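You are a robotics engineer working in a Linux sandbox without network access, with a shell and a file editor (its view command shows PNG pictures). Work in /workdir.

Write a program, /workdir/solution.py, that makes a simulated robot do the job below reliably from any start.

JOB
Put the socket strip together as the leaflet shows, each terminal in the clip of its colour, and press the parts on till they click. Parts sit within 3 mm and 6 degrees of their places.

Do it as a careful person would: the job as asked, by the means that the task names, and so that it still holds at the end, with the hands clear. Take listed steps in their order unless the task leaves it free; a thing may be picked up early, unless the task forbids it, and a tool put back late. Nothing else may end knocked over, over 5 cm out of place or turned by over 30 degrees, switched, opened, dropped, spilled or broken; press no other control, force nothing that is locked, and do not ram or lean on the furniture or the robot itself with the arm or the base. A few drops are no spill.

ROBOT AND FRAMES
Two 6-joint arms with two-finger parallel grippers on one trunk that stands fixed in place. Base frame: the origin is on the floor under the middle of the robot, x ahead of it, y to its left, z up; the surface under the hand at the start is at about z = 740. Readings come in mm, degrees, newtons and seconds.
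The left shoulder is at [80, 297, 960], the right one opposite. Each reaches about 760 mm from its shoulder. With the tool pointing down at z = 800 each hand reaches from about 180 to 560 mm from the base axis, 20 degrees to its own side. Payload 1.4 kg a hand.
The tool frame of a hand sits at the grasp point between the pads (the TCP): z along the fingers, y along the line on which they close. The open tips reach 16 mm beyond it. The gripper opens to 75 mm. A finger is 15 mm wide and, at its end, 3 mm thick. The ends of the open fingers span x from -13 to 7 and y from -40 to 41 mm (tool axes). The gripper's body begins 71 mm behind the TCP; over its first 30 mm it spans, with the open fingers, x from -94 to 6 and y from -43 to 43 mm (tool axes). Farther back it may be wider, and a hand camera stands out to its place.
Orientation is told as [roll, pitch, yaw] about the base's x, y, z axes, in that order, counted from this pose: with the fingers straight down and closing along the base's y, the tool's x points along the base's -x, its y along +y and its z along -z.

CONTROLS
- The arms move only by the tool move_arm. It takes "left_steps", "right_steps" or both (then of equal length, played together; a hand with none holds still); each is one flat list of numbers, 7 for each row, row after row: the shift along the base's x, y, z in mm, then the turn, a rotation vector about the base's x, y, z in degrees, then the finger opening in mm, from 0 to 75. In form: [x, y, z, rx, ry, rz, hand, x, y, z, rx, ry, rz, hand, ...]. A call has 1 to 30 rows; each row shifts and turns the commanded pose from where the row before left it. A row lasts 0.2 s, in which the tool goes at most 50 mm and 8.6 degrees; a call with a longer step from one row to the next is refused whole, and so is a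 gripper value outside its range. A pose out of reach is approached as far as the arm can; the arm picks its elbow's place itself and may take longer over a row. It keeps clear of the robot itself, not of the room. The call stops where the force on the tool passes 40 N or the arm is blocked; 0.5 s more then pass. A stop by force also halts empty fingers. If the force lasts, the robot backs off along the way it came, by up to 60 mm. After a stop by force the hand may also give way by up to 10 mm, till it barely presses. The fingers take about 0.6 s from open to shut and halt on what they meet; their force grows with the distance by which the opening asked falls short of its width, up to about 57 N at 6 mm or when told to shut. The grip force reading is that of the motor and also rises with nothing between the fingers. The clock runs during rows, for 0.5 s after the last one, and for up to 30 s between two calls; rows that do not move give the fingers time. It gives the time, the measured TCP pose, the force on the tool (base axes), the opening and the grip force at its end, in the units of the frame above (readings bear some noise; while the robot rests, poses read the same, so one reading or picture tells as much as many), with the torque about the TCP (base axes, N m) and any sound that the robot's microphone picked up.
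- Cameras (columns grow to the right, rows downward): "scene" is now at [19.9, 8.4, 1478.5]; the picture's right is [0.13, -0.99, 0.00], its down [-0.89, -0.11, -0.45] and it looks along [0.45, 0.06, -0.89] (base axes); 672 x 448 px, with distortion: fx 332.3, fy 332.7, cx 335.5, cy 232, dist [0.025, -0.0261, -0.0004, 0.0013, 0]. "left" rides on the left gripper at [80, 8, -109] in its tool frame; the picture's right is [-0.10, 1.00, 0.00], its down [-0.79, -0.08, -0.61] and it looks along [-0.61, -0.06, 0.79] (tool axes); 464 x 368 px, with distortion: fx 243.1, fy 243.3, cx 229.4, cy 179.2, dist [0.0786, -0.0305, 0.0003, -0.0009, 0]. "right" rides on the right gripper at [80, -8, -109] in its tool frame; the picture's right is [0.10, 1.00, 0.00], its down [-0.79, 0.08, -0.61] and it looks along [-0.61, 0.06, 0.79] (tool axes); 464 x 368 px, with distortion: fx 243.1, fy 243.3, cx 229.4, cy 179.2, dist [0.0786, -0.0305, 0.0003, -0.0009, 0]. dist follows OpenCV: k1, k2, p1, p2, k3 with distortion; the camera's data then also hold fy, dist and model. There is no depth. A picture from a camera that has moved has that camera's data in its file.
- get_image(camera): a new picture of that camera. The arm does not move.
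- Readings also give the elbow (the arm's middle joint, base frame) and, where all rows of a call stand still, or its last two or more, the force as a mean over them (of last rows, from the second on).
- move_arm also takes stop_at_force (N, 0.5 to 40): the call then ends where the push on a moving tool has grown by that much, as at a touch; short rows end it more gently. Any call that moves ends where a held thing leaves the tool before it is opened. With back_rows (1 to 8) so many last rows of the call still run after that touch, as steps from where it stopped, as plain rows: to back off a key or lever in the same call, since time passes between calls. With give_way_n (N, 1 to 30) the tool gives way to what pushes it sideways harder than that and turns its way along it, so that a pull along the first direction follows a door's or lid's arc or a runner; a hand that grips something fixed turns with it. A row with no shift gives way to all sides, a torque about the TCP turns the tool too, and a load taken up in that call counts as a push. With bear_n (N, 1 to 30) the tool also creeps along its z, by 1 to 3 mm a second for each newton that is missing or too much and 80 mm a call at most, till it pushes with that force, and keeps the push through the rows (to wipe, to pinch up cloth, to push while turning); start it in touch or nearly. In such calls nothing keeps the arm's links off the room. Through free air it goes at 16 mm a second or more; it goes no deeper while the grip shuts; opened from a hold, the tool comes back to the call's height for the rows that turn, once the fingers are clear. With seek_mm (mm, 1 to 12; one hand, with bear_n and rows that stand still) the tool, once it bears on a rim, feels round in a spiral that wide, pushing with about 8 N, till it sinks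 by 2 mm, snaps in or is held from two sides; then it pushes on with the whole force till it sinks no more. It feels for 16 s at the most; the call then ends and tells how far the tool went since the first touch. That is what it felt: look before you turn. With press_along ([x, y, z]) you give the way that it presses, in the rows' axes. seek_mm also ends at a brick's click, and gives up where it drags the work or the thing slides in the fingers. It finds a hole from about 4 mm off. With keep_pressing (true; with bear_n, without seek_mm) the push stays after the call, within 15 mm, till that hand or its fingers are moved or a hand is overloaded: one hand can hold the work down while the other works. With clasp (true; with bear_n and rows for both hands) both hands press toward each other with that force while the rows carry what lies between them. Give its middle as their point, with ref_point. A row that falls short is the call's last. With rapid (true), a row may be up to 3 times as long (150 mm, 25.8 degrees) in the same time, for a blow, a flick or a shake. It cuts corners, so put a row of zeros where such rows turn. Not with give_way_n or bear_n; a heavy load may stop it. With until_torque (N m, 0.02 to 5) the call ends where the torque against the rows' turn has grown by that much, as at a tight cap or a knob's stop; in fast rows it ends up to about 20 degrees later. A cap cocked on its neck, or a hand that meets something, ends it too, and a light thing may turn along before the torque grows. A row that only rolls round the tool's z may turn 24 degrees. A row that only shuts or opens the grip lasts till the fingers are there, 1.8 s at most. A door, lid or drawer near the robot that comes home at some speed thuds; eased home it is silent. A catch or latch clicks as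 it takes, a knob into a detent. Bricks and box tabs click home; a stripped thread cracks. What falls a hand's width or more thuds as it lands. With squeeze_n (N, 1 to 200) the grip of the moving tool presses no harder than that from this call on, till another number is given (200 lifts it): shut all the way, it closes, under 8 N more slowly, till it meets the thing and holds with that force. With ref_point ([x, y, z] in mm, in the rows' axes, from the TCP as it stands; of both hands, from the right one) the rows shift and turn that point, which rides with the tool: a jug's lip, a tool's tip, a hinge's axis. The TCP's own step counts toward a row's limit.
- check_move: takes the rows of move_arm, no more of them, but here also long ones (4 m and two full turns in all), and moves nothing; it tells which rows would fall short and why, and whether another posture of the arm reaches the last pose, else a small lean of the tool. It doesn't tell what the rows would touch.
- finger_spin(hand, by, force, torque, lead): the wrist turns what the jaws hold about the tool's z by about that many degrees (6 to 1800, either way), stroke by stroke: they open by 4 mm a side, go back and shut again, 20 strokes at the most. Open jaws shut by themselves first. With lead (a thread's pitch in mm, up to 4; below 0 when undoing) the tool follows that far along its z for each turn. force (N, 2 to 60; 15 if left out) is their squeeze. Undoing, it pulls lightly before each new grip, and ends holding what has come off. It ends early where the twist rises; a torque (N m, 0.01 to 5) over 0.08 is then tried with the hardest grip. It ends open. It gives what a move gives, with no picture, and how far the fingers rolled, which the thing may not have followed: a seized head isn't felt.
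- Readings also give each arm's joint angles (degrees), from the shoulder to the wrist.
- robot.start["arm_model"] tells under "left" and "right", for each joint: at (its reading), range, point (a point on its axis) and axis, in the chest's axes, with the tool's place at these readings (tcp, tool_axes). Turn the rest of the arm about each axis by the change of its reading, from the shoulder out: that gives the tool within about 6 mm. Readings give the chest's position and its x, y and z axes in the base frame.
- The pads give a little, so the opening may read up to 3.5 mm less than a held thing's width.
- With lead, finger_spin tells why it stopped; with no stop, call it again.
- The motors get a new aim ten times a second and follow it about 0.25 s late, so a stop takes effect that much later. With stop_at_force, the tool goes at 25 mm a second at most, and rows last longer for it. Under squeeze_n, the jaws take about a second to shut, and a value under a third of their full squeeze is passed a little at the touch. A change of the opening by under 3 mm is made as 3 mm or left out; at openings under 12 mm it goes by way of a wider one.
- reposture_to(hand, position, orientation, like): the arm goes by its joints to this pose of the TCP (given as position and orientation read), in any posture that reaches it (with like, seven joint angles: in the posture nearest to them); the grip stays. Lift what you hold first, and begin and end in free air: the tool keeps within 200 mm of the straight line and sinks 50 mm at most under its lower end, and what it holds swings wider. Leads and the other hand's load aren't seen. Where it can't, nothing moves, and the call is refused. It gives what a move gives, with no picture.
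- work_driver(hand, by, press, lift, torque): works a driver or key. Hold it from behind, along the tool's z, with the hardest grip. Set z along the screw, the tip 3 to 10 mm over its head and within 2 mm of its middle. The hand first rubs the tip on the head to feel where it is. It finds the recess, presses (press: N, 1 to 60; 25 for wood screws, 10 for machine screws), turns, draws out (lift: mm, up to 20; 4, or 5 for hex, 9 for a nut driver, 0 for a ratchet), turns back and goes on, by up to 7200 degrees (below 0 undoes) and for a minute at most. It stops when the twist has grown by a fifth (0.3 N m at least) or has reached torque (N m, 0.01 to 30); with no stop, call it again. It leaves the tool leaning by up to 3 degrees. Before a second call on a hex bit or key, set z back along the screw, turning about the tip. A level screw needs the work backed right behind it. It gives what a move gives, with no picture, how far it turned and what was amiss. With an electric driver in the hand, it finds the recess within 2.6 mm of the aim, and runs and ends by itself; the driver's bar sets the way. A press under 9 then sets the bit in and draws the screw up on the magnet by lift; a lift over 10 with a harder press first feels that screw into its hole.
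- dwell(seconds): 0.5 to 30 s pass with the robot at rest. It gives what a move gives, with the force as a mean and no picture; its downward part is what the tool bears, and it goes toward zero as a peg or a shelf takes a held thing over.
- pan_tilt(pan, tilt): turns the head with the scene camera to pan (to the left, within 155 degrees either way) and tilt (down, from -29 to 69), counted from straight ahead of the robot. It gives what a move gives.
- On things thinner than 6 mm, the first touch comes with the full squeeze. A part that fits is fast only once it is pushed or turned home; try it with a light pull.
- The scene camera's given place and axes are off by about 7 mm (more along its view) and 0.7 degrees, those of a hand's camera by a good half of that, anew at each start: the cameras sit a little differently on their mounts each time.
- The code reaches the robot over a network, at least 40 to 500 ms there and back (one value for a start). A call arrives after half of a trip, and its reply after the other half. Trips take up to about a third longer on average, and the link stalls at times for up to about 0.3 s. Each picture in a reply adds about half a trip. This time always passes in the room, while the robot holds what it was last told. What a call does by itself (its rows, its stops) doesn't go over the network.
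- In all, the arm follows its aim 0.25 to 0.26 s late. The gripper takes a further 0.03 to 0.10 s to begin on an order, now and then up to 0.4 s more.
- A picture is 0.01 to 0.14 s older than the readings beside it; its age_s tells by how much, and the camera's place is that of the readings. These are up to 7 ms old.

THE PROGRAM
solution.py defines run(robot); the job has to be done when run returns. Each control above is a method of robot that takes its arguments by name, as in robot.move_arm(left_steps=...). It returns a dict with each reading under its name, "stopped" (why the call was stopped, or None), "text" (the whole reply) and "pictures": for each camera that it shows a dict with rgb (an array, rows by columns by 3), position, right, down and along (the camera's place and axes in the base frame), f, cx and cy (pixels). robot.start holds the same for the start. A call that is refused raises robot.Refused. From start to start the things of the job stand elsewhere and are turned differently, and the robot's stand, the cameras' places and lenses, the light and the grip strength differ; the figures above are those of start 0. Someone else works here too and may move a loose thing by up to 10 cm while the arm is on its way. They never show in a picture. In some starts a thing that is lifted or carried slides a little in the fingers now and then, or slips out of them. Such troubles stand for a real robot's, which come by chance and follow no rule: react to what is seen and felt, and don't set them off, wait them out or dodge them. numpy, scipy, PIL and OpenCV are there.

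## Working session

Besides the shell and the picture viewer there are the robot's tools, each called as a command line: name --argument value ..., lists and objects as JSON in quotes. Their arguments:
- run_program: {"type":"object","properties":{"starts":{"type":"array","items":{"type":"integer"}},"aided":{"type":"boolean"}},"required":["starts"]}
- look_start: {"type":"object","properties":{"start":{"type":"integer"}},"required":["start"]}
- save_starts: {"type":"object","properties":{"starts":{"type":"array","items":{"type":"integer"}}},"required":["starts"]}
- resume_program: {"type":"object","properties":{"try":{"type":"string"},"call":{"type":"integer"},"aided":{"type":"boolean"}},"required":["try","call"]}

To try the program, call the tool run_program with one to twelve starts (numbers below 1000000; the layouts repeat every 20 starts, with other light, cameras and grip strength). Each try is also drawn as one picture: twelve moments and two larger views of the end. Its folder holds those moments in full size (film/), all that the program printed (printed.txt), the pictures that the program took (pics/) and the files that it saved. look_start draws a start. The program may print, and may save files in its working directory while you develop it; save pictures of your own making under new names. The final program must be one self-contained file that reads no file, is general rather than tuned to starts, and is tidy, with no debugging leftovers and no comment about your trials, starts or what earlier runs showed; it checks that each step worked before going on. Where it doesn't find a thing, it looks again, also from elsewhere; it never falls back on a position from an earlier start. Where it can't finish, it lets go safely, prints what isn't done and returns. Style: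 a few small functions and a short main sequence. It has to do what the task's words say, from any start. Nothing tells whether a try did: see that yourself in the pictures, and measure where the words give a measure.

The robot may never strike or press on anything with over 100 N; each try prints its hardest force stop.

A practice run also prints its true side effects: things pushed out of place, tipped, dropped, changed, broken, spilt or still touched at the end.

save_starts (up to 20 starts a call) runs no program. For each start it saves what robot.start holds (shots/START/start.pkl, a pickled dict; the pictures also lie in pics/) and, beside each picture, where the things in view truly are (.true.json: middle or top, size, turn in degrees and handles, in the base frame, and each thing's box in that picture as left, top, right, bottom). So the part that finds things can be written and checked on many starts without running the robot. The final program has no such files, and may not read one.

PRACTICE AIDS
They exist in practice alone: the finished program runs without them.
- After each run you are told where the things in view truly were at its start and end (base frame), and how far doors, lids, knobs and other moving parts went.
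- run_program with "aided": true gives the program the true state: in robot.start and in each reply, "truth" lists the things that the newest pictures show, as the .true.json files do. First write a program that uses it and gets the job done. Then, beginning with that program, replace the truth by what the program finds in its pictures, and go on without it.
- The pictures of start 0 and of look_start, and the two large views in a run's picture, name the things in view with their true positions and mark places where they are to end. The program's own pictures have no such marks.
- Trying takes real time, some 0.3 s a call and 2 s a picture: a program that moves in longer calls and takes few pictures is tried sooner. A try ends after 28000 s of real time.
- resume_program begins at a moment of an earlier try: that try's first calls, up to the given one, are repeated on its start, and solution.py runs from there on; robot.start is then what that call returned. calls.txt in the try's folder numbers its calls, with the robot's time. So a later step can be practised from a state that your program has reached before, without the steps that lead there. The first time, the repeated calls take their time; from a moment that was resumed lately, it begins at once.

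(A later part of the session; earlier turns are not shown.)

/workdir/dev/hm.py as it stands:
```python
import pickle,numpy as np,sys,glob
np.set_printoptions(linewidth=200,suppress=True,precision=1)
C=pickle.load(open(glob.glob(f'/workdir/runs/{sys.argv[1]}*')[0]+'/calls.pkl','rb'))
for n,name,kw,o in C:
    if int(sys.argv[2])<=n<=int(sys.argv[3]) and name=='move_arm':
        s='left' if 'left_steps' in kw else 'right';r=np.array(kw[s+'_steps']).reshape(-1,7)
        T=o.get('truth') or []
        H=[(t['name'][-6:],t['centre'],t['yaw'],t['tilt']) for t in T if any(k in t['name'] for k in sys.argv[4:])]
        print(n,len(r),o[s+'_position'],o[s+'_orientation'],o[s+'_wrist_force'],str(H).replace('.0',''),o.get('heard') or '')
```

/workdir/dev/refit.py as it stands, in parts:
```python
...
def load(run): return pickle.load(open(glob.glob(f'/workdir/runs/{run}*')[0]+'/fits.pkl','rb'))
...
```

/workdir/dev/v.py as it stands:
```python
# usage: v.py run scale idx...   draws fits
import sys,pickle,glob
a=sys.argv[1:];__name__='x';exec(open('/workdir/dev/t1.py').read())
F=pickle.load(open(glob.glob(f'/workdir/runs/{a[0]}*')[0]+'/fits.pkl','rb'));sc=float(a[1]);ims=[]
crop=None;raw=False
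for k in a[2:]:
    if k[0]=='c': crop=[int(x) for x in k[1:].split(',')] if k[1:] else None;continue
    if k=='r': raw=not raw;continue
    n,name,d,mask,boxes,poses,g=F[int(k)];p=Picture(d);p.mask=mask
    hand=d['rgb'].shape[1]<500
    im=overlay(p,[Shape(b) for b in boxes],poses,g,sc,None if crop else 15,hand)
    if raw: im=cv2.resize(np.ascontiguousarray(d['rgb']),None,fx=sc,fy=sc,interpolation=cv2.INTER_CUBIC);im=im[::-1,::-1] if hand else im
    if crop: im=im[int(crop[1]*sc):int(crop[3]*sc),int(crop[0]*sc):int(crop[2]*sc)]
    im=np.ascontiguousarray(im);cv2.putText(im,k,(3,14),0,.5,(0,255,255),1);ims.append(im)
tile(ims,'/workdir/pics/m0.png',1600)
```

```bash
cd /workdir; python dev/ld.py 024_start1 314 420; python dev/ld.py 024_start7 295 340;  python dev/ld.py 023_start14 800 856; python dev/ld.py 024_start7 486 570;  python dev/ld.py 024_start7 222 295; python dev/ld.py 024_start7 738 900
```

```text
[314] === fit carrier left 4.51 [ -0. -15. -78.] [  0.   -15.   -90.81]
332 (0, 1, 1, 2.7) est [ -1.8  -0.0   1.9  -0.1] F-0.2 T[ -1.0   0.0   1.0] yaw 0 tilt 2 | 158 0.74 0.50
337 (0, 1, 1, 3.0) est [ -1.9  -0.1   2.1  -0.2] F-0.7 T[  0.0   0.0   1.0] yaw 0 tilt 1 | 160 0.71 0.48
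342 (1, -1, -1, 5.8) est [  0.1   0.1   0.2   0.2] F 1.6 T[  0.0   0.0   1.0] yaw 0 tilt 0 | 162 0.69 0.53
347 (0, 1, 1, 3.1) est [ -1.8  -0.3   1.8  -0.0] F-0.2 T[ -1.0   0.0   1.0] yaw 0 tilt 1 | 164 0.68 0.46
355 HOME                                est [ -1.1  -0.1   0.7  -0.1]       T[  0.0   0.0   1.0] yaw 0 tilt 1 | 165 0.67 0.47
360 (0, 1, 1, 1.9) est [ -2.1   0.2   2.2   0.1] F-1.2 T[  0.0   0.0   1.0] yaw 0 tilt 1 | 167 0.70 0.49
368 HOME                                est [ -1.5   0.2   1.1   0.1]       T[ -1.0   0.0   1.0] yaw 0 tilt 1 | 168 0.68 0.49
373 (0, 1, 1, 2.8) est [ -1.4  -0.1   2.3   0.2] F 0.5 T[  0.0   0.0   1.0] yaw 0 tilt 1 | 170 0.70 0.50
381 HOME                                est [ -0.4  -0.1   1.5   0.1]       T[  0.0   0.0   1.0] yaw 0 tilt 1 | 171 0.70 0.58
386 (1, -1, -1, 4.5) est [  0.5   0.1   1.7   0.0] F 2.8 T[  1.0  -0.0   1.0] yaw 0 tilt 1 | 173 0.67 0.50
394 HOME                                est [  0.6  -0.0   1.1   0.1]       T[  0.0   0.0   1.0] yaw 0 tilt 0 | 174 0.63 0.50
399 (0, 1, 1, 2.8) est [ -1.3   0.3   2.2   0.1] F 1.6 T[  0.0   0.0   1.0] yaw 0 tilt 1 | 176 0.73 0.51
407 HOME                                est [ -0.9   0.2   1.4   0.2]       T[  0.0   1.0   1.0] yaw 0 tilt 0 | 177 0.69 0.49
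[295] === fit carrier left 3.00 [  0. -15. -84.] [  0.   -15.   -85.42]
313 (0, 1, 1, 2.7) est [ -0.8   0.6   4.3   0.1] F 0.5 T[ -1.0   0.1   4.0] yaw 1 tilt 1 | 150 0.75 0.61
318 (0, 1, 1, 1.7) est [ -0.3   0.3   1.6  -0.1] F 0.0 T[  0.0   0.0   1.0] yaw 0 tilt 1 | 152 0.71 0.61
323 (1, -1, -1, 6.0) est [  0.5   0.2   0.6  -0.1] F 1.0 T[  1.0  -0.1   1.0] yaw 0 tilt 0 | 154 0.84 0.64
328 (0, 1, 1, 1.7) est [ -0.1   0.2   1.0  -0.1] F-1.1 T[ -1.0   0.1   1.0] yaw 0 tilt 1 | 156 0.74 0.60
335 HOME                                est [  0.2   0.0  -0.9  -0.0]       T[  0.0   0.0   0.0] yaw 0 tilt 0 | 157 0.85 0.59
[339] === fit socket right 3.00 [ -0. -15. 105.] [  0.   -15.    94.37]
[802] === fit carrier left 3.00 [  0. -15. -90.] [  0.   -15.   -89.53]
820 (0, 1, 1, 3.0) est [ -1.9   0.3   3.4   0.1] F 0.2 T[ -0.0   1.0   1.0] yaw 0 tilt 1 | 302 0.74 0.63
825 (1, 1, 1, 2.0) est [  6.4  11.7   6.0   0.2] F 0.5 T[  6.8  11.1   6.0] yaw 0 tilt 0 | 304 0.76 0.49
830 (0, -1, -1, 1.8) est [ -2.1  -0.4   3.1   0.1] F 0.3 T[  0.0  -1.0   1.0] yaw 0 tilt 0 | 306 0.80 0.58
835 (1, -1, -1, 1.7) est [ -1.8  -0.3   2.9   0.3] F 0.5 T[  0.0   0.0   1.0] yaw 0 tilt 0 | 308 0.81 0.63
840 (0, 1, 1, 3.7) est [ -1.8   0.6   3.2   0.0] F 0.3 T[ -0.0   1.0   1.0] yaw 0 tilt 1 | 310 0.76 0.61
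845 (1, 1, 1, 2.8) est [ -1.5   0.3   3.5   0.2] F 1.0 T[ -0.0   1.0   1.0] yaw 0 tilt 2 | 312 0.73 0.63
852 HOME                                est [ -1.9   0.4   1.8   0.1]       T[  0.0   0.0   0.0] yaw 0 tilt 1 | 313 0.77 0.60
[856] === fit socket left 5.49 [  0. -20. -90.] [  0.  -20.  -90.6]
[486] === fit rocker right 3.00 [ -0. -15. 105.] [  0.   -15.    95.51]
500 (0, 1, 1, 2.5) est [ -0.4   2.9   5.4   0.4] F 6.2 T[  1.3   3.1   6.0] yaw -1 tilt 1 | 238 0.84 0.76
505 (0, 1, 1, 3.0) est [  1.8   5.4   5.5   0.3] F 5.9 T[  3.5   4.9   6.0] yaw -1 tilt 1 | 240 0.88 0.83
510 (1, 1, -1, 1.0) est [  0.1   1.4   5.4   0.2] F 3.9 T[  1.1   1.1   6.0] yaw -1 tilt 1 | 242 0.78 0.76
515 (0, 1, 1, 2.9) est [ -2.4   2.2   5.3   0.5] F 6.5 T[ -0.8   2.4   6.0] yaw -1 tilt 1 | 244 0.92 0.85
520 (0, 1, 1, 2.6) est [ -2.4   1.1   5.3   0.6] F 5.4 T[ -0.9   1.4   6.0] yaw -1 tilt 1 | 246 0.82 0.78
525 (0, 1, 1, 2.4) est [ -2.3   1.0   5.2   0.6] F 4.9 T[ -0.9   1.4   6.0] yaw -1 tilt 1 | 248 0.90 0.73
530 (1, 1, -1, 1.2) est [ -2.1   3.0   5.6   0.2] F 3.7 T[ -0.7   3.3   6.0] yaw -1 tilt 1 | 250 0.77 0.76
535 (0, 1, 1, 2.5) est [ -2.3   1.0   5.1   0.4] F 8.0 T[ -0.9   1.4   6.0] yaw -1 tilt 1 | 252 0.82 0.71
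540 (0, 1, 1, 3.0) est [ -0.5   3.0   5.3   0.1] F 6.5 T[  0.3   3.2   6.0] yaw -1 tilt 1 | 254 0.88 0.71
545 (0, 1, 1, 2.6) est [ -0.9   3.2   5.3   0.3] F 5.6 T[  0.2   3.0   6.0] yaw 0 tilt 1 | 256 0.88 0.71
550 (1, 1, -1, 1.3) est [ -1.9   1.3   5.7   0.4] F 4.6 T[ -1.0   1.1   6.0] yaw 0 tilt 1 | 258 0.83 0.71
555 (0, 1, 1, 2.7) est [ -2.3   2.4   5.4   0.3] F 6.4 T[ -0.9   2.1   6.0] yaw 0 tilt 1 | 260 0.91 0.80
560 (0, 1, 1, 3.1) est [ -1.4   0.3   4.4   0.2] F 5.5 T[ -1.0   1.1   5.0] yaw 0 tilt 1 | 262 0.80 0.78
566 HOME                                est [ -1.2  -0.3  -0.7   0.2]       T[ -0.0   0.0   0.0] yaw 0 tilt 0 | 263 0.85 0.76
[570] === fit rocker right 3.00 [ -0. -15. 105.] [  0.   -15.    96.44]
[222] === fit grommet left 3.00 [ -0. -15.  -0.] [ -0.   -15.     1.46]
236 (0, 0, 1, 0.7) est [  5.3   1.9  24.9  -0.7] F 3.6 T[  5.6   2.5  24.0] yaw -1 tilt 1 | 120 0.83 0.88
241 (0, 0, 1, 2.0) est [  3.9   0.2  25.2  -1.5] F 4.4 T[  3.7   0.9  24.0] yaw -1 tilt 1 | 122 0.81 0.88
246 (1, 0, -1, 0.4) est [ -0.2  -0.8  18.2   0.3] F 0.7 T[ -0.4   0.1  17.0] yaw 0 tilt 0 | 124 0.78 0.90
251 (0, 0, 1, 1.5) est [  2.9  -0.7  25.3  -0.7] F 3.7 T[  2.7   1.0  24.0] yaw 0 tilt 0 | 126 0.82 0.91
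256 (0, 0, 1, 1.2) est [  0.4  -1.0  20.4  -1.2] F 1.1 T[  0.7  -0.6  19.0] yaw -1 tilt 0 | 128 0.81 0.87
261 (0, 0, 1, 1.8) est [  2.9  -1.9  25.2  -1.4] F 3.6 T[  2.8  -0.4  24.0] yaw -1 tilt 0 | 130 0.79 0.91
266 (1, 0, -1, 0.9) est [ -0.1  -0.9  15.9   0.3] F 0.9 T[ -0.2   1.5  15.0] yaw 1 tilt 0 | 132 0.79 0.90
271 (0, 0, 1, 0.9) est [  0.2   0.7  23.4  -0.9] F 3.4 T[ -0.0   3.5  22.0] yaw 0 tilt 1 | 134 0.81 0.91
276 (0, 0, 1, 0.4) est [ -0.1  -1.1  21.6  -0.6] F 0.5 T[ -0.2  -0.1  20.0] yaw 0 tilt 0 | 136 0.81 0.91
281 (0, 0, 1, 0.8) est [  2.9  -0.7  25.3  -0.7] F 3.0 T[  2.9   0.6  24.0] yaw 0 tilt 0 | 138 0.81 0.91
286 (1, 0, -1, 1.8) est [ -0.0  -0.9  16.9   1.0] F 0.5 T[ -0.3  -0.5  16.0] yaw 1 tilt 0 | 140 0.80 0.91
291 HOME                                est [  0.3  -1.2   1.1   0.5]       T[  0.2  -0.5   0.0] yaw 0 tilt 0 | 141 0.86 0.89
[295] === fit carrier left 3.00 [  0. -15. -84.] [  0.   -15.   -85.42]
[738] === fit cover right 3.00 [  0. -15.  96.] [  0.   -15.    95.38]
756 (0, -1, 1, 1.6) est [  1.5   0.9  14.3  -0.3] F 1.3 T[  1.1   0.9  14.0] yaw -1 tilt 0 | 348 0.80 0.96
761 (0, -1, 1, 1.1) est [ -0.6  -0.6  17.1  -0.2] F 0.9 T[ -1.0   0.1  16.0] yaw 0 tilt 1 | 350 0.65 0.92
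766 (1, 1, -1, 4.5) est [ -0.6   2.3  15.2  -0.2] F 4.7 T[  1.2   1.9  17.0] yaw 0 tilt 0 | 352 0.68 0.90
[781] === fit cover right 3.00 [  0. -15.  96.] [  0. -15.  96.]
799 (0, -1, 1, 0.7) est [ -1.0   0.6  13.7  -0.1] F 0.6 T[ -0.9   1.1  14.0] yaw 0 tilt 0 | 362 0.72 0.92
804 (0, -1, 1, 1.6) est [ -0.3   0.9  13.3   1.5] F 0.3 T[ -0.9   1.1  13.0] yaw 0 tilt 0 | 364 0.67 0.91
809 (1, 1, -1, 1.7) est [  1.1   1.8  17.8  -0.5] F 4.2 T[  0.2   2.0  17.0] yaw 0 tilt 0 | 366 0.83 0.92
[824] === fit cover right 3.02 [  0. -15.  96.] [  0. -15.  96.]
840 (0, -1, 1, 0.2) est [  0.5   0.5   9.8   0.1] F-1.1 T[  0.0   0.0   9.0] yaw 0 tilt 0 | 375 0.92 0.97
845 (0, -1, 1, 2.6) est [  1.4   1.0  12.0   1.7] F 0.1 T[  1.0  -0.1  11.0] yaw 0 tilt 0 | 377 0.68 0.96
850 (1, 1, -1, 2.4) est [  1.0   2.4  17.7  -0.3] F 3.4 T[  1.2   1.9  16.0] yaw 0 tilt 1 | 379 0.80 0.93
855 (0, -1, 1, 0.8) est [  0.1   1.1  16.0   0.1] F 1.6 T[  1.1   0.9  16.0] yaw 0 tilt 0 | 381 0.70 0.92
860 (0, -1, 1, 1.9) est [  1.1   0.5  11.3   1.5] F-1.5 T[  0.0   0.0  10.0] yaw 0 tilt 0 | 383 0.68 0.96
865 (0, -1, 1, 1.8) est [  1.4   0.4  10.5   0.1] F-1.1 T[ -0.1  -1.0   9.0] yaw 0 tilt 0 | 385 0.81 0.97
870 (1, 1, -1, 5.1) est [ -0.9   2.3  14.8  -0.2] F 2.8 T[  1.1   0.9  17.0] yaw 0 tilt 1 | 387 0.68 0.89
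875 (0, -1, 1, 1.4) est [  0.1   0.9  13.6   1.3] F 1.0 T[  0.0   0.0  12.0] yaw 0 tilt 1 | 389 0.70 0.94
882 HOME                                est [  4.1   0.6   0.4   0.1]       T[  0.0   0.0   0.0] yaw 0 tilt 0 | 390 0.84 0.96
```

```bash
cd /workdir; grep -n "" runs/024_start1/log.txt | awk -F'[][]' '$2>=314 && $2<=328' | cut -c1-220; for r in 023_start14 024_start1 024_start7; do grep "grasp err\|===" runs/$r/log.txt | cut -c1-75 | awk '{printf "%s%s", ($2=="==="?"\n" $4 ":":""), ($2=="grasp"?" |" substr($0, index($0,"err")+5, 18):"")}'; done
```

```text
261:[314]    fit 150 housing [-0.    0.05  0.09 -0.09  0.05  0.01  0.98  0.7  -0.21  0.34 -0.07 -0.06  0.02 -0.03  0.06] score [0.82 0.86] [215.  41.]
262:[314] SEATED 0.86
263:[314] checkpoint 5
264:[314] === fit carrier left 4.51 [ -0. -15. -78.] [  0.   -15.   -90.81]
265:[316]    fit 151 carrier [-0.34 -0.29 -0.27  0.09 -0.64  0.05  1.65 -2.02 -2.74] score [0.76] [171.]
266:[318]    fit 152 carrier [ 0.05  0.17 -0.1  -0.06 -0.16 -0.23 -0.01 -0.95 -0.06] score [0.82] [201.]
267:[320]    fit 153 carrier [-0.03  0.01 -0.06  0.1  -0.09  0.04  0.14 -0.2   0.09] score [0.77] [221.]
268:[320] grasp err [-3.51  3.65 -3.46 -0.47 -0.04  0.67]
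269:[322]    fit 154 carrier [ 0.    0.06 -0.1   0.1  -0.09  0.08 -0.05 -0.42  0.01] score [0.77] [220.]
270:[322] grasp err [-1.31  2.68  0.59 -0.3  -0.21  0.43]
271:[324]    fit 155 carrier [-0.01  0.22  0.01  0.05 -0.03  0.04  0.22 -0.36  0.02] score [0.76] [219.]
272:[324] grasp err [ 0.18  2.52  3.27 -0.09 -0.46  0.3 ]
273:[325] closed 58.10 59.0
274:[328]    fit 156 housing [ 0.03  0.2   0.2   0.05  0.04 -0.21 -1.84 -1.39 -0.03  0.48  0.21 -0.11 -0.25  0.16 -0.18] score [0.8  0.55] [147. 196.]

brown: | 0.55  0.14  0.9  
green: | 0.42  0.18  0.4  
blue: | 0.45  0.22 -0.3  
grommet: | 1.69  1.33 -0.23  | 1.1   0.39 -0.69  | 0.55 -0.07 -0.78 
grommet: | 1.19 -0.29  0.54  | 2.38 -0.18  0.83  | 1.69 -0.22  0.34 
grommet: | 0.85  1.16 -0.88  | 0.85  0.92 -0.24 
grommet: | 0.4   0.96 -1.08  | 0.71  0.38 -1.11  | 0.59  0.25 -1.09 
grommet: | 3.38  0.58  2.36  |0.81 0.45 0.75 0.1
grommet: | 0.42  0.57 -1.65  | 0.46  0.99 -0.39 
grommet: | 0.64  1.33 -0.76  |1.16 1.36 0.75 0.2 | 0.49  0.79  0.12 
carrier: | 0.42  2.87 -1.84  | 1.15  2.03  0.41  | 1.03  1.47 -1.6  
socket: |-3.85  1.5  -2.76  |-1.54 -1.67  2.77  |-0.44 -2.4   1.95 
socket: | 2.57  1.28  1.41  |-1.76  1.45 -0.77  |-0.3   1.27  0.21 
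switch: | 0.9  -0.48  1.08  |-0.32  0.12 -0.92 
rocker: | 4.28  1.54  1.8   |-1.66 -0.02 -0.79  |-1.02  0.75 -2.2  
rocker: |-3.75  2.35 -2.14  |-3.13  0.58 -0.82  |-2.06  1.3  -0.69 
rocker: | 2.79  1.14  1.52  |-2.91 -0.89 -1.87  | 0.46 -0.36  0.5  
rocker: | 2.77  1.98  1.21  | 0.16  0.76  0.79 
rocker: | 4.6   0.36  1.62  |-7.25 -0.03 -4.13  | 4.67  0.94  1.59 
rocker: | 0.31  0.65  0.47 
housing: | 0.09 -0.79 -1.35  | 0.24 -0.67 -1.04 
brown: |-0.48  0.78 -0.36 
green: | 2.08  1.75  1.88  |-0.12 -0.03  0.55 
blue: |-0.73 -2.32 -0.85  | 0.89 -0.1   0.56 
grommet: |-0.73  0.21 -1.92  |-0.41  1.1  -1.24  |-0.1   0.38 -0.94 
grommet: |-0.21  0.68 -0.2  
carrier: |-3.51  3.65 -3.46  |-1.31  2.68  0.59  | 0.18  2.52  3.27 
housing: |-1.93 -0.55 -1.98  |-0.22  0.39 -0.08 
brown: | 0.34 -0.44  0.53 
green: | 1.41 -0.06  0.71  |-0.32  1.78  0.37  |-0.53  1.68 -0.25 
blue: | 0.23 -0.32 -0.76 
grommet: |-0.33  0.99 -0.54 
grommet: |0.16 0.98 0.37 0. 
carrier: |-1.57  2.52 -1.49  |-1.4   2.37 -1.05  |-1.42  2.38 -1.03 
socket: |-0.58  0.48  0.91 
socket: |-0.15  0.73  1.15  |-0.6   0.31 -1.33  |-0.56  0.24 -1.15 
switch: | 0.32  0.52 -0.36 
rocker: | 0.45 -0.77  0.74 
rocker: | 0.1  -1.93  0.77  | 0.58 -1.66  1.36  | 0.56 -0.75 -1.65 
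rocker: |-0.12 -0.87 -0.16 
cover: |-0.7  -1.61 -1.35  | 1.38 -0.53 -1.04  | 1.48 -0.69 -1.03 
cover: |-1.65  0.18 -1.39  | 0.03  0.74 -1.4   |-0.85 -0.94 -0.73 
cover: |-0.86  0.84 -1.07  | 0.03  0.35 -1.03 
```

```bash
cd /workdir; cat > dev/jq.py <<'E'
# jq.py run from to : joint readings and forces per move
import pickle,numpy as np,sys,glob
np.set_printoptions(linewidth=200,suppress=True,precision=2)
C=pickle.load(open(glob.glob(f'/workdir/runs/{sys.argv[1]}*')[0]+'/calls.pkl','rb'))
for n,name,kw,o in C:
    if int(sys.argv[2])<=n<=int(sys.argv[3]) and name=='move_arm':
        s='left' if 'left_steps' in kw else 'right';r=np.array(kw[s+'_steps']).reshape(-1,7)
        print(n,len(r),r[:,:6].sum(0),o[s+'_position'],np.array(o[s+'_joint angles'])[[0,1,3,4,5,6]],o[s+'_wrist_force'])
E
python dev/jq.py 024_start1 315 325; python dev/jq.py 024_start7 296 306; python dev/jq.py 023_start14 1166 1176; grep -n "grasp err" runs/023_start14/log.txt | tail -8
```

```text
315 17 [183.19 458.25 -14.49   7.41  -0.82 -77.75] [512.4, 487.2, 853.7] [-22.4  53.6  54.1  72.3  75.3 -97.1] [-8.0, -3.7, -0.3]
317 8 [  0.87 -12.93 -62.72  -0.18   0.21  -4.37] [514.7, 476.2, 793.1] [ -21.1   57.    61.7   62.6   75.5 -100.4] [-3.4, -1.2, 0.7]
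319 8 [ -6.24  11.37 -22.82   0.66   0.22   1.37] [514.3, 483.7, 773.8] [ -21.8   58.6   63.2   59.    76.2 -100.7] [0.6, -0.7, 1.1]
321 5 [-0.14 -2.05 -1.77 -1.12 -0.41  0.25] [511.9, 484.5, 769.8] [ -22.    58.7   64.    58.3   76.  -100.7] [-2.3, -1.4, 1.5]
323 4 [ 6.89  4.35 20.64  0.95 -2.39  0.17] [511.1, 484.7, 768.9] [ -22.1   58.5   64.5   57.9   75.9 -100.7] [6.6, 2.9, -1.6]
325 5 [0. 0. 0. 0. 0. 0.] [510.7, 485.2, 768.8] [ -22.2   58.5   64.5   57.9   75.9 -100.7] [4.8, 1.2, 0.6]
296 17 [189.22 427.04 -19.19  -0.26  -3.14 -89.31] [510.6, 364.5, 847.6] [ -8.7  46.2  68.8  65.6  73.7 -90. ] [-6.9, -1.1, -0.8]
298 8 [ -1.35  -9.04 -59.23   0.01   0.38   1.32] [514.0, 357.0, 794.5] [ -7.7  50.2  74.   55.9  73.7 -88.9] [-0.8, 1.2, 1.1]
300 8 [ -2.81  14.44 -24.66   1.76  -0.05  -0.27] [512.7, 363.3, 770.1] [ -8.3  52.3  76.   51.7  74.3 -89.3] [0.6, 0.2, 1.1]
302 4 [-0.05 -3.64 -0.25 -1.56 -0.24  0.18] [512.6, 363.1, 769.7] [ -8.4  52.4  76.1  51.6  74.1 -89.3] [2.1, -0.7, 4.1]
304 3 [-0.68  0.89 -0.59 -0.11  0.04  0.17] [512.6, 363.2, 769.6] [ -8.4  52.3  76.1  51.6  73.9 -89.3] [3.5, 0.4, 4.3]
306 5 [0. 0. 0. 0. 0. 0.] [513.4, 363.4, 768.8] [ -8.5  52.3  76.4  51.1  73.8 -89.4] [1.8, -0.3, 4.2]
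1167 16 [  54.78  251.97 -101.5    11.71  -17.37   92.27] [309.8, -231.6, 850.4] [  9.6   2.6 132.   41.4  66.8 -79.8] [-1.9, -0.2, -0.4]
1169 9 [-23.99 -14.42 -68.88  -1.68   3.08  -5.46] [295.0, -238.3, 786.9] [  8.7  10.6 141.6  24.2  67.  -77. ] [0.5, 1.2, 1.3]
1171 7 [ -2.34   5.37 -24.82  -0.09   0.02   1.41] [292.5, -237.0, 761.7] [  9.1  16.1 143.1  17.6  67.  -76.9] [1.1, -1.5, 5.4]
1173 4 [ 8.21  2.31  8.68  0.32 -2.4   0.26] [294.7, -235.8, 762.5] [  9.4  15.9 143.2  17.1  67.1 -76.9] [1.6, -0.7, -1.9]
1175 5 [0. 0. 0. 0. 0. 0.] [295.8, -235.6, 762.4] [  9.5  15.9 143.2  16.8  67.3 -76.9] [2.6, -0.4, 0.0]
1176 9 [ 2.52  0.43 87.11  0.01 -0.06 -0.  ] [297.7, -235.1, 847.1] [  9.6   0.4 135.2  40.   67.4 -76.9] [0.2, -1.8, -2.9]
812:[1140] grasp err [-2.91 -0.89 -1.87 -0.06  0.49 -0.2 ]
814:[1142] grasp err [ 0.46 -0.36  0.5   0.02 -0.13 -0.33]
832:[1172] grasp err [ 2.77  1.98  1.21 -0.08 -0.83  0.56]
834:[1174] grasp err [ 0.16  0.76  0.79 -0.03 -0.28  0.12]
894:[1274] grasp err [ 4.6   0.36  1.62 -0.24 -0.77  0.11]
896:[1276] grasp err [-7.25 -0.03 -4.13 -0.18  1.55  0.04]
898:[1278] grasp err [ 4.67  0.94  1.59  0.13 -0.71 -0.09]
916:[1308] grasp err [ 0.31  0.65  0.47  0.05 -0.08  0.2 ]
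```

```bash
cd /workdir; awk -F'[][]' '$2>=366 && $2<=394' runs/024_start7/log.txt | cut -c1-200; python dev/hm.py 024_start7 366 392 housing "socket module" | cut -c1-260; awk -F'[][]' '($2>=766 && $2<=771) || ($2>=809 && $2<=814)' runs/024_start7/log.txt | cut -c1-200
```

```text
[366]    fit 173 housing [-0.02 -0.09  0.06  0.08 -0.01  0.03 -0.93  0.75  0.01 -0.01  0.    0.01  0.02 -0.03  0.01] score [0.83 0.87] [99. 52.]
[368]    fit 174 housing [ 0.06  0.09 -0.14 -0.18 -0.01  0.    3.97 -1.26 -0.2   0.01  0.01 -0.   -0.01 -0.01 -0.01] score [0.62 0.92] [93. 50.]
[368] LAND socket (0, -1, 1, 4.2) [-4.43  0.18  3.56 -0.19  0.1  -0.08] [5.4, 5.8, -1.0]
[371]    fit 175 housing [-0.05 -0.08 -0.01 -0.08  0.02 -0.04 -0.51 -0.56 -0.03  0.01  0.    0.01 -0.03 -0.02 -0.  ] score [0.84 0.87] [95. 49.]
[373]    fit 176 housing [-0.16 -0.01  0.1   0.03  0.05 -0.06 -6.45 -3.5  -0.    0.02 -0.05  0.01  0.03 -0.01 -0.02] score [0.55 0.91] [91. 52.]
[373] LAND socket (1, 1, -1, 7.3) [14.41  0.29  9.21 -0.15 -0.42 -0.56] [-4.0, -6.3, -0.6]
[376]    fit 177 housing [ 0.04  0.04  0.05 -0.1  -0.02  0.07  0.82  0.56  0.27 -0.02  0.03  0.01  0.   -0.02  0.02] score [0.64 0.87] [99. 52.]
[378]    fit 178 housing [-0.09 -0.04  0.08  0.1   0.02 -0.06 -4.23 -1.53 -0.15 -0.01  0.05  0.01 -0.03 -0.03  0.01] score [0.62 0.7 ] [85. 67.]
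[378] LAND socket (0, -1, 1, 4.5) [ 4.21  3.71 16.65  0.33  0.53  0.07] [4.5, 5.3, 2.9]
[381]    fit 179 housing [ 0.15  0.02 -0.06 -0.14 -0.07  0.09  2.51  1.68  0.17 -0.   -0.04  0.02  0.02 -0.02 -0.01] score [0.64 0.87] [99. 52.]
[383]    fit 180 housing [ 0.1   0.15 -0.42 -0.31 -0.02  0.06  9.46 -2.18  0.46  0.    0.04  0.01 -0.03 -0.02  0.  ] score [0.84 0.87] [93. 50.]
[383] LAND socket (0, -1, 1, 9.7) [-17.38   4.39  17.73   0.97   1.53  -0.  ] [4.6, 4.9, 2.6]
[386]    fit 181 housing [ 0.09 -0.05  0.19  0.03 -0.07 -0.01  0.04  2.27 -0.33 -0.   -0.05  0.01  0.01 -0.01 -0.01] score [0.85 0.88] [105.  53.]
[388]    fit 182 housing [-0.02  0.08 -0.06 -0.02  0.05  0.    0.49 -2.19  0.28  0.03  0.01 -0.    0.   -0.01 -0.02] score [0.88 0.94] [96. 49.]
[388] LAND socket (0, -1, 1, 2.2) [-0.24  0.41  4.19 -0.2  -0.32  0.23] [4.5, 5.3, -0.7]
[389] DOWN [ 0.14  0.41  1.38 -0.19 -0.41  0.22] [-1.2, -1.6, 3.6]
[390] BEAR 10 [-1.5, -0.9, 11.7] False
[391] !! snap None
[391] BEAR 15 [0.7, -0.1, 18.7] True
[394]    fit 183 housing [ 0.03 -0.06  0.07 -0.08 -0.01  0.01  0.13  0.65 -0.02  0.06  0.03 -0.07  0.   -0.17 -0.03] score [0.82 0.94] [85. 50.]
[394] HOME [-0.41  0.37  0.48  0.01 -0.22  0.31]
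367 22 [329.7, 66.8, 810.0] [2.8, -9.5, 98.6] [5.4, 5.8, -1.0] [('ousing', [322, 29, 759], -86, 0), ('module', [369, -134, 759], -83, 0), ('module', [318, 83, 788], -86, 0)] 
369 7 [329.5, 65.7, 821.4] [3.0, -9.2, 98.6] [0.5, 0.8, -3.0] [('ousing', [322, 28, 759], -86, 0), ('module', [369, -134, 759], -83, 0), ('module', [317, 82, 799], -86, 0)] 
370 5 [331.9, 61.1, 831.3] [-0.3, -11.8, 99.2] [3.3, 5.6, -0.2] [('ousing', [321, 25, 759], -86, 0), ('module', [369, -134, 759], -83, 0), ('module', [319, 80, 811], -85, 4)] 
372 23 [325.2, 55.9, 815.8] [3.1, -9.0, 98.1] [-4.0, -6.3, -0.6] [('ousing', [316, 19, 759], -85, 0), ('module', [369, -134, 759], -83, 0), ('module', [312, 73, 794], -86, 0)] 
374 6 [325.4, 55.4, 821.7] [3.4, -8.9, 98.0] [0.0, 0.9, -3.2] [('ousing', [316, 19, 759], -85, 0), ('module', [369, -134, 759], -83, 0), ('module', [311, 72, 799], -86, 1)] 
375 6 [320.4, 67.0, 839.5] [6.0, -6.9, 98.2] [-3.5, -7.1, -0.9] [('ousing', [316, 19, 759], -85, 0), ('module', [369, -134, 759], -83, 0), ('module', [308, 82, 815], -86, 4)] 
377 23 [325.4, 70.6, 823.3] [2.2, -9.9, 99.4] [4.5, 5.3, 2.9] [('ousing', [316, 19, 759], -85, 0), ('module', [369, -134, 759], -83, 0), ('module', [314, 87, 801], -85, 1)] 
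379 4 [324.6, 68.7, 823.9] [2.5, -9.4, 99.4] [1.0, 0.2, -2.8] [('ousing', [316, 19, 759], -85, 0), ('module', [369, -134, 759], -83, 0), ('module', [312, 85, 801], -85, 0)] 
380 5 [319.7, 71.5, 838.6] [6.1, -6.3, 98.5] [-3.9, -7.4, -0.3] [('ousing', [316, 19, 759], -85, 0), ('module', [369, -134, 759], -83, 0), ('module', [307, 87, 814], -86, 4)] 
382 23 [325.9, 73.0, 823.2] [1.9, -10.2, 99.5] [4.6, 4.9, 2.6] [('ousing', [316, 19, 759], -85, 0), ('module', [369, -134, 759], -83, 0), ('module', [314, 90, 801], -85, 1)] 
384 4 [326.5, 72.2, 825.4] [2.0, -9.8, 99.5] [1.3, 1.2, -1.9] [('ousing', [316, 19, 759], -85, 0), ('module', [369, -134, 759], -83, 0), ('module', [314, 89, 803], -85, 1)] 
385 6 [320.5, 55.7, 839.8] [6.3, -6.4, 98.8] [-4.6, -5.0, -0.4] [('ousing', [316, 19, 759], -85, 0), ('module', [369, -134, 759], -83, 0), ('module', [305, 72, 816], -85, 4)] 
387 23 [325.3, 57.0, 811.5] [3.2, -8.6, 99.4] [4.5, 5.3, -0.7] [('ousing', [317, 19, 759], -86, 0), ('module', [369, -134, 759], -83, 0), ('module', [313, 73, 789], -85, 1)] 
389 5 [324.7, 57.2, 808.7] [3.2, -8.5, 99.5] [-1.2, -1.6, 3.6] [('ousing', [317, 19, 759], -86, 0), ('module', [369, -134, 759], -83, 0), ('module', [313, 73, 786], -85, 1)] 
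390 5 [324.6, 55.8, 807.9] [3.2, -8.2, 99.5] [-1.5, -0.9, 11.7] [('ousing', [317, 19, 759], -86, 0), ('module', [369, -134, 759], -83, 0), ('module', [313, 73, 786], -85, 1)] 
391 5 [323.9, 55.0, 806.8] [3.2, -8.0, 99.6] [0.7, -0.1, 18.7] [('ousing', [317, 19, 759], -86, 0), ('module', [369, -134, 759], -83, 0), ('module', [313, 73, 785], -85, 1)] snap
392 2 [323.9, 55.0, 806.7] [3.2, -8.0, 99.6] [0.5, 1.0, 19.1] [('ousing', [317, 19, 759], -86, 0), ('module', [369, -134, 759], -83, 0), ('module', [313, 73, 785], -85, 0)] 
[766]    fit 352 housing [ 0.03  0.27  0.11 -0.01  0.04 -0.03  3.43 -2.96 -0.21  0.01 -0.01  0.03  0.01  0.09  0.02] score [0.68 0.9 ] [110. 118.]
[766] LAND cover (1, 1, -1, 4.5) [-0.59  2.3  15.22  0.22 -0.11 -0.17] [-1.4, -2.2, 4.7]
[769]    fit 353 housing [ 0.   -0.29 -0.07  0.06 -0.03  0.01 -0.85  1.18 -0.1  -0.01 -0.   -0.01 -0.01  0.05  0.  ] score [0.87 0.93] [158. 130.]
[771]    fit 354 housing [ 0.    0.15  0.01  0.13  0.04 -0.05 -0.12 -1.01 -1.   -0.01  0.01  0.02  0.04  0.01 -0.01] score [0.55 0.91] [109. 119.]
[771] MISHAP cover the housing is not where it was
[809]    fit 366 housing [ 0.    0.01 -0.07 -0.02  0.05 -0.02  0.85 -1.41 -0.05 -0.02 -0.   -0.02 -0.08  0.06  0.03] score [0.83 0.92] [117. 132.]
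[809] LAND cover (1, 1, -1, 1.7) [ 1.07  1.76 17.77  0.35  0.25 -0.49] [-3.3, -5.4, 4.2]
[812]    fit 367 housing [ 0.05 -0.04 -0.05  0.03  0.   -0.02  0.6   0.36 -0.12 -0.02 -0.02 -0.01  0.02  0.06  0.  ] score [0.92 0.93] [166. 124.]
[814]    fit 368 housing [ 0.06  0.    0.18  0.04 -0.04  0.03 -0.91  5.48 -0.02  0.01  0.01  0.02  0.03  0.04  0.01] score [0.46 0.94] [153. 120.]
[814] MISHAP cover the housing is not where it was
```

```bash
cd /workdir; python dev/v.py 024_start7 1.3 354 368 r 354 368
```

```text
(no output)
```

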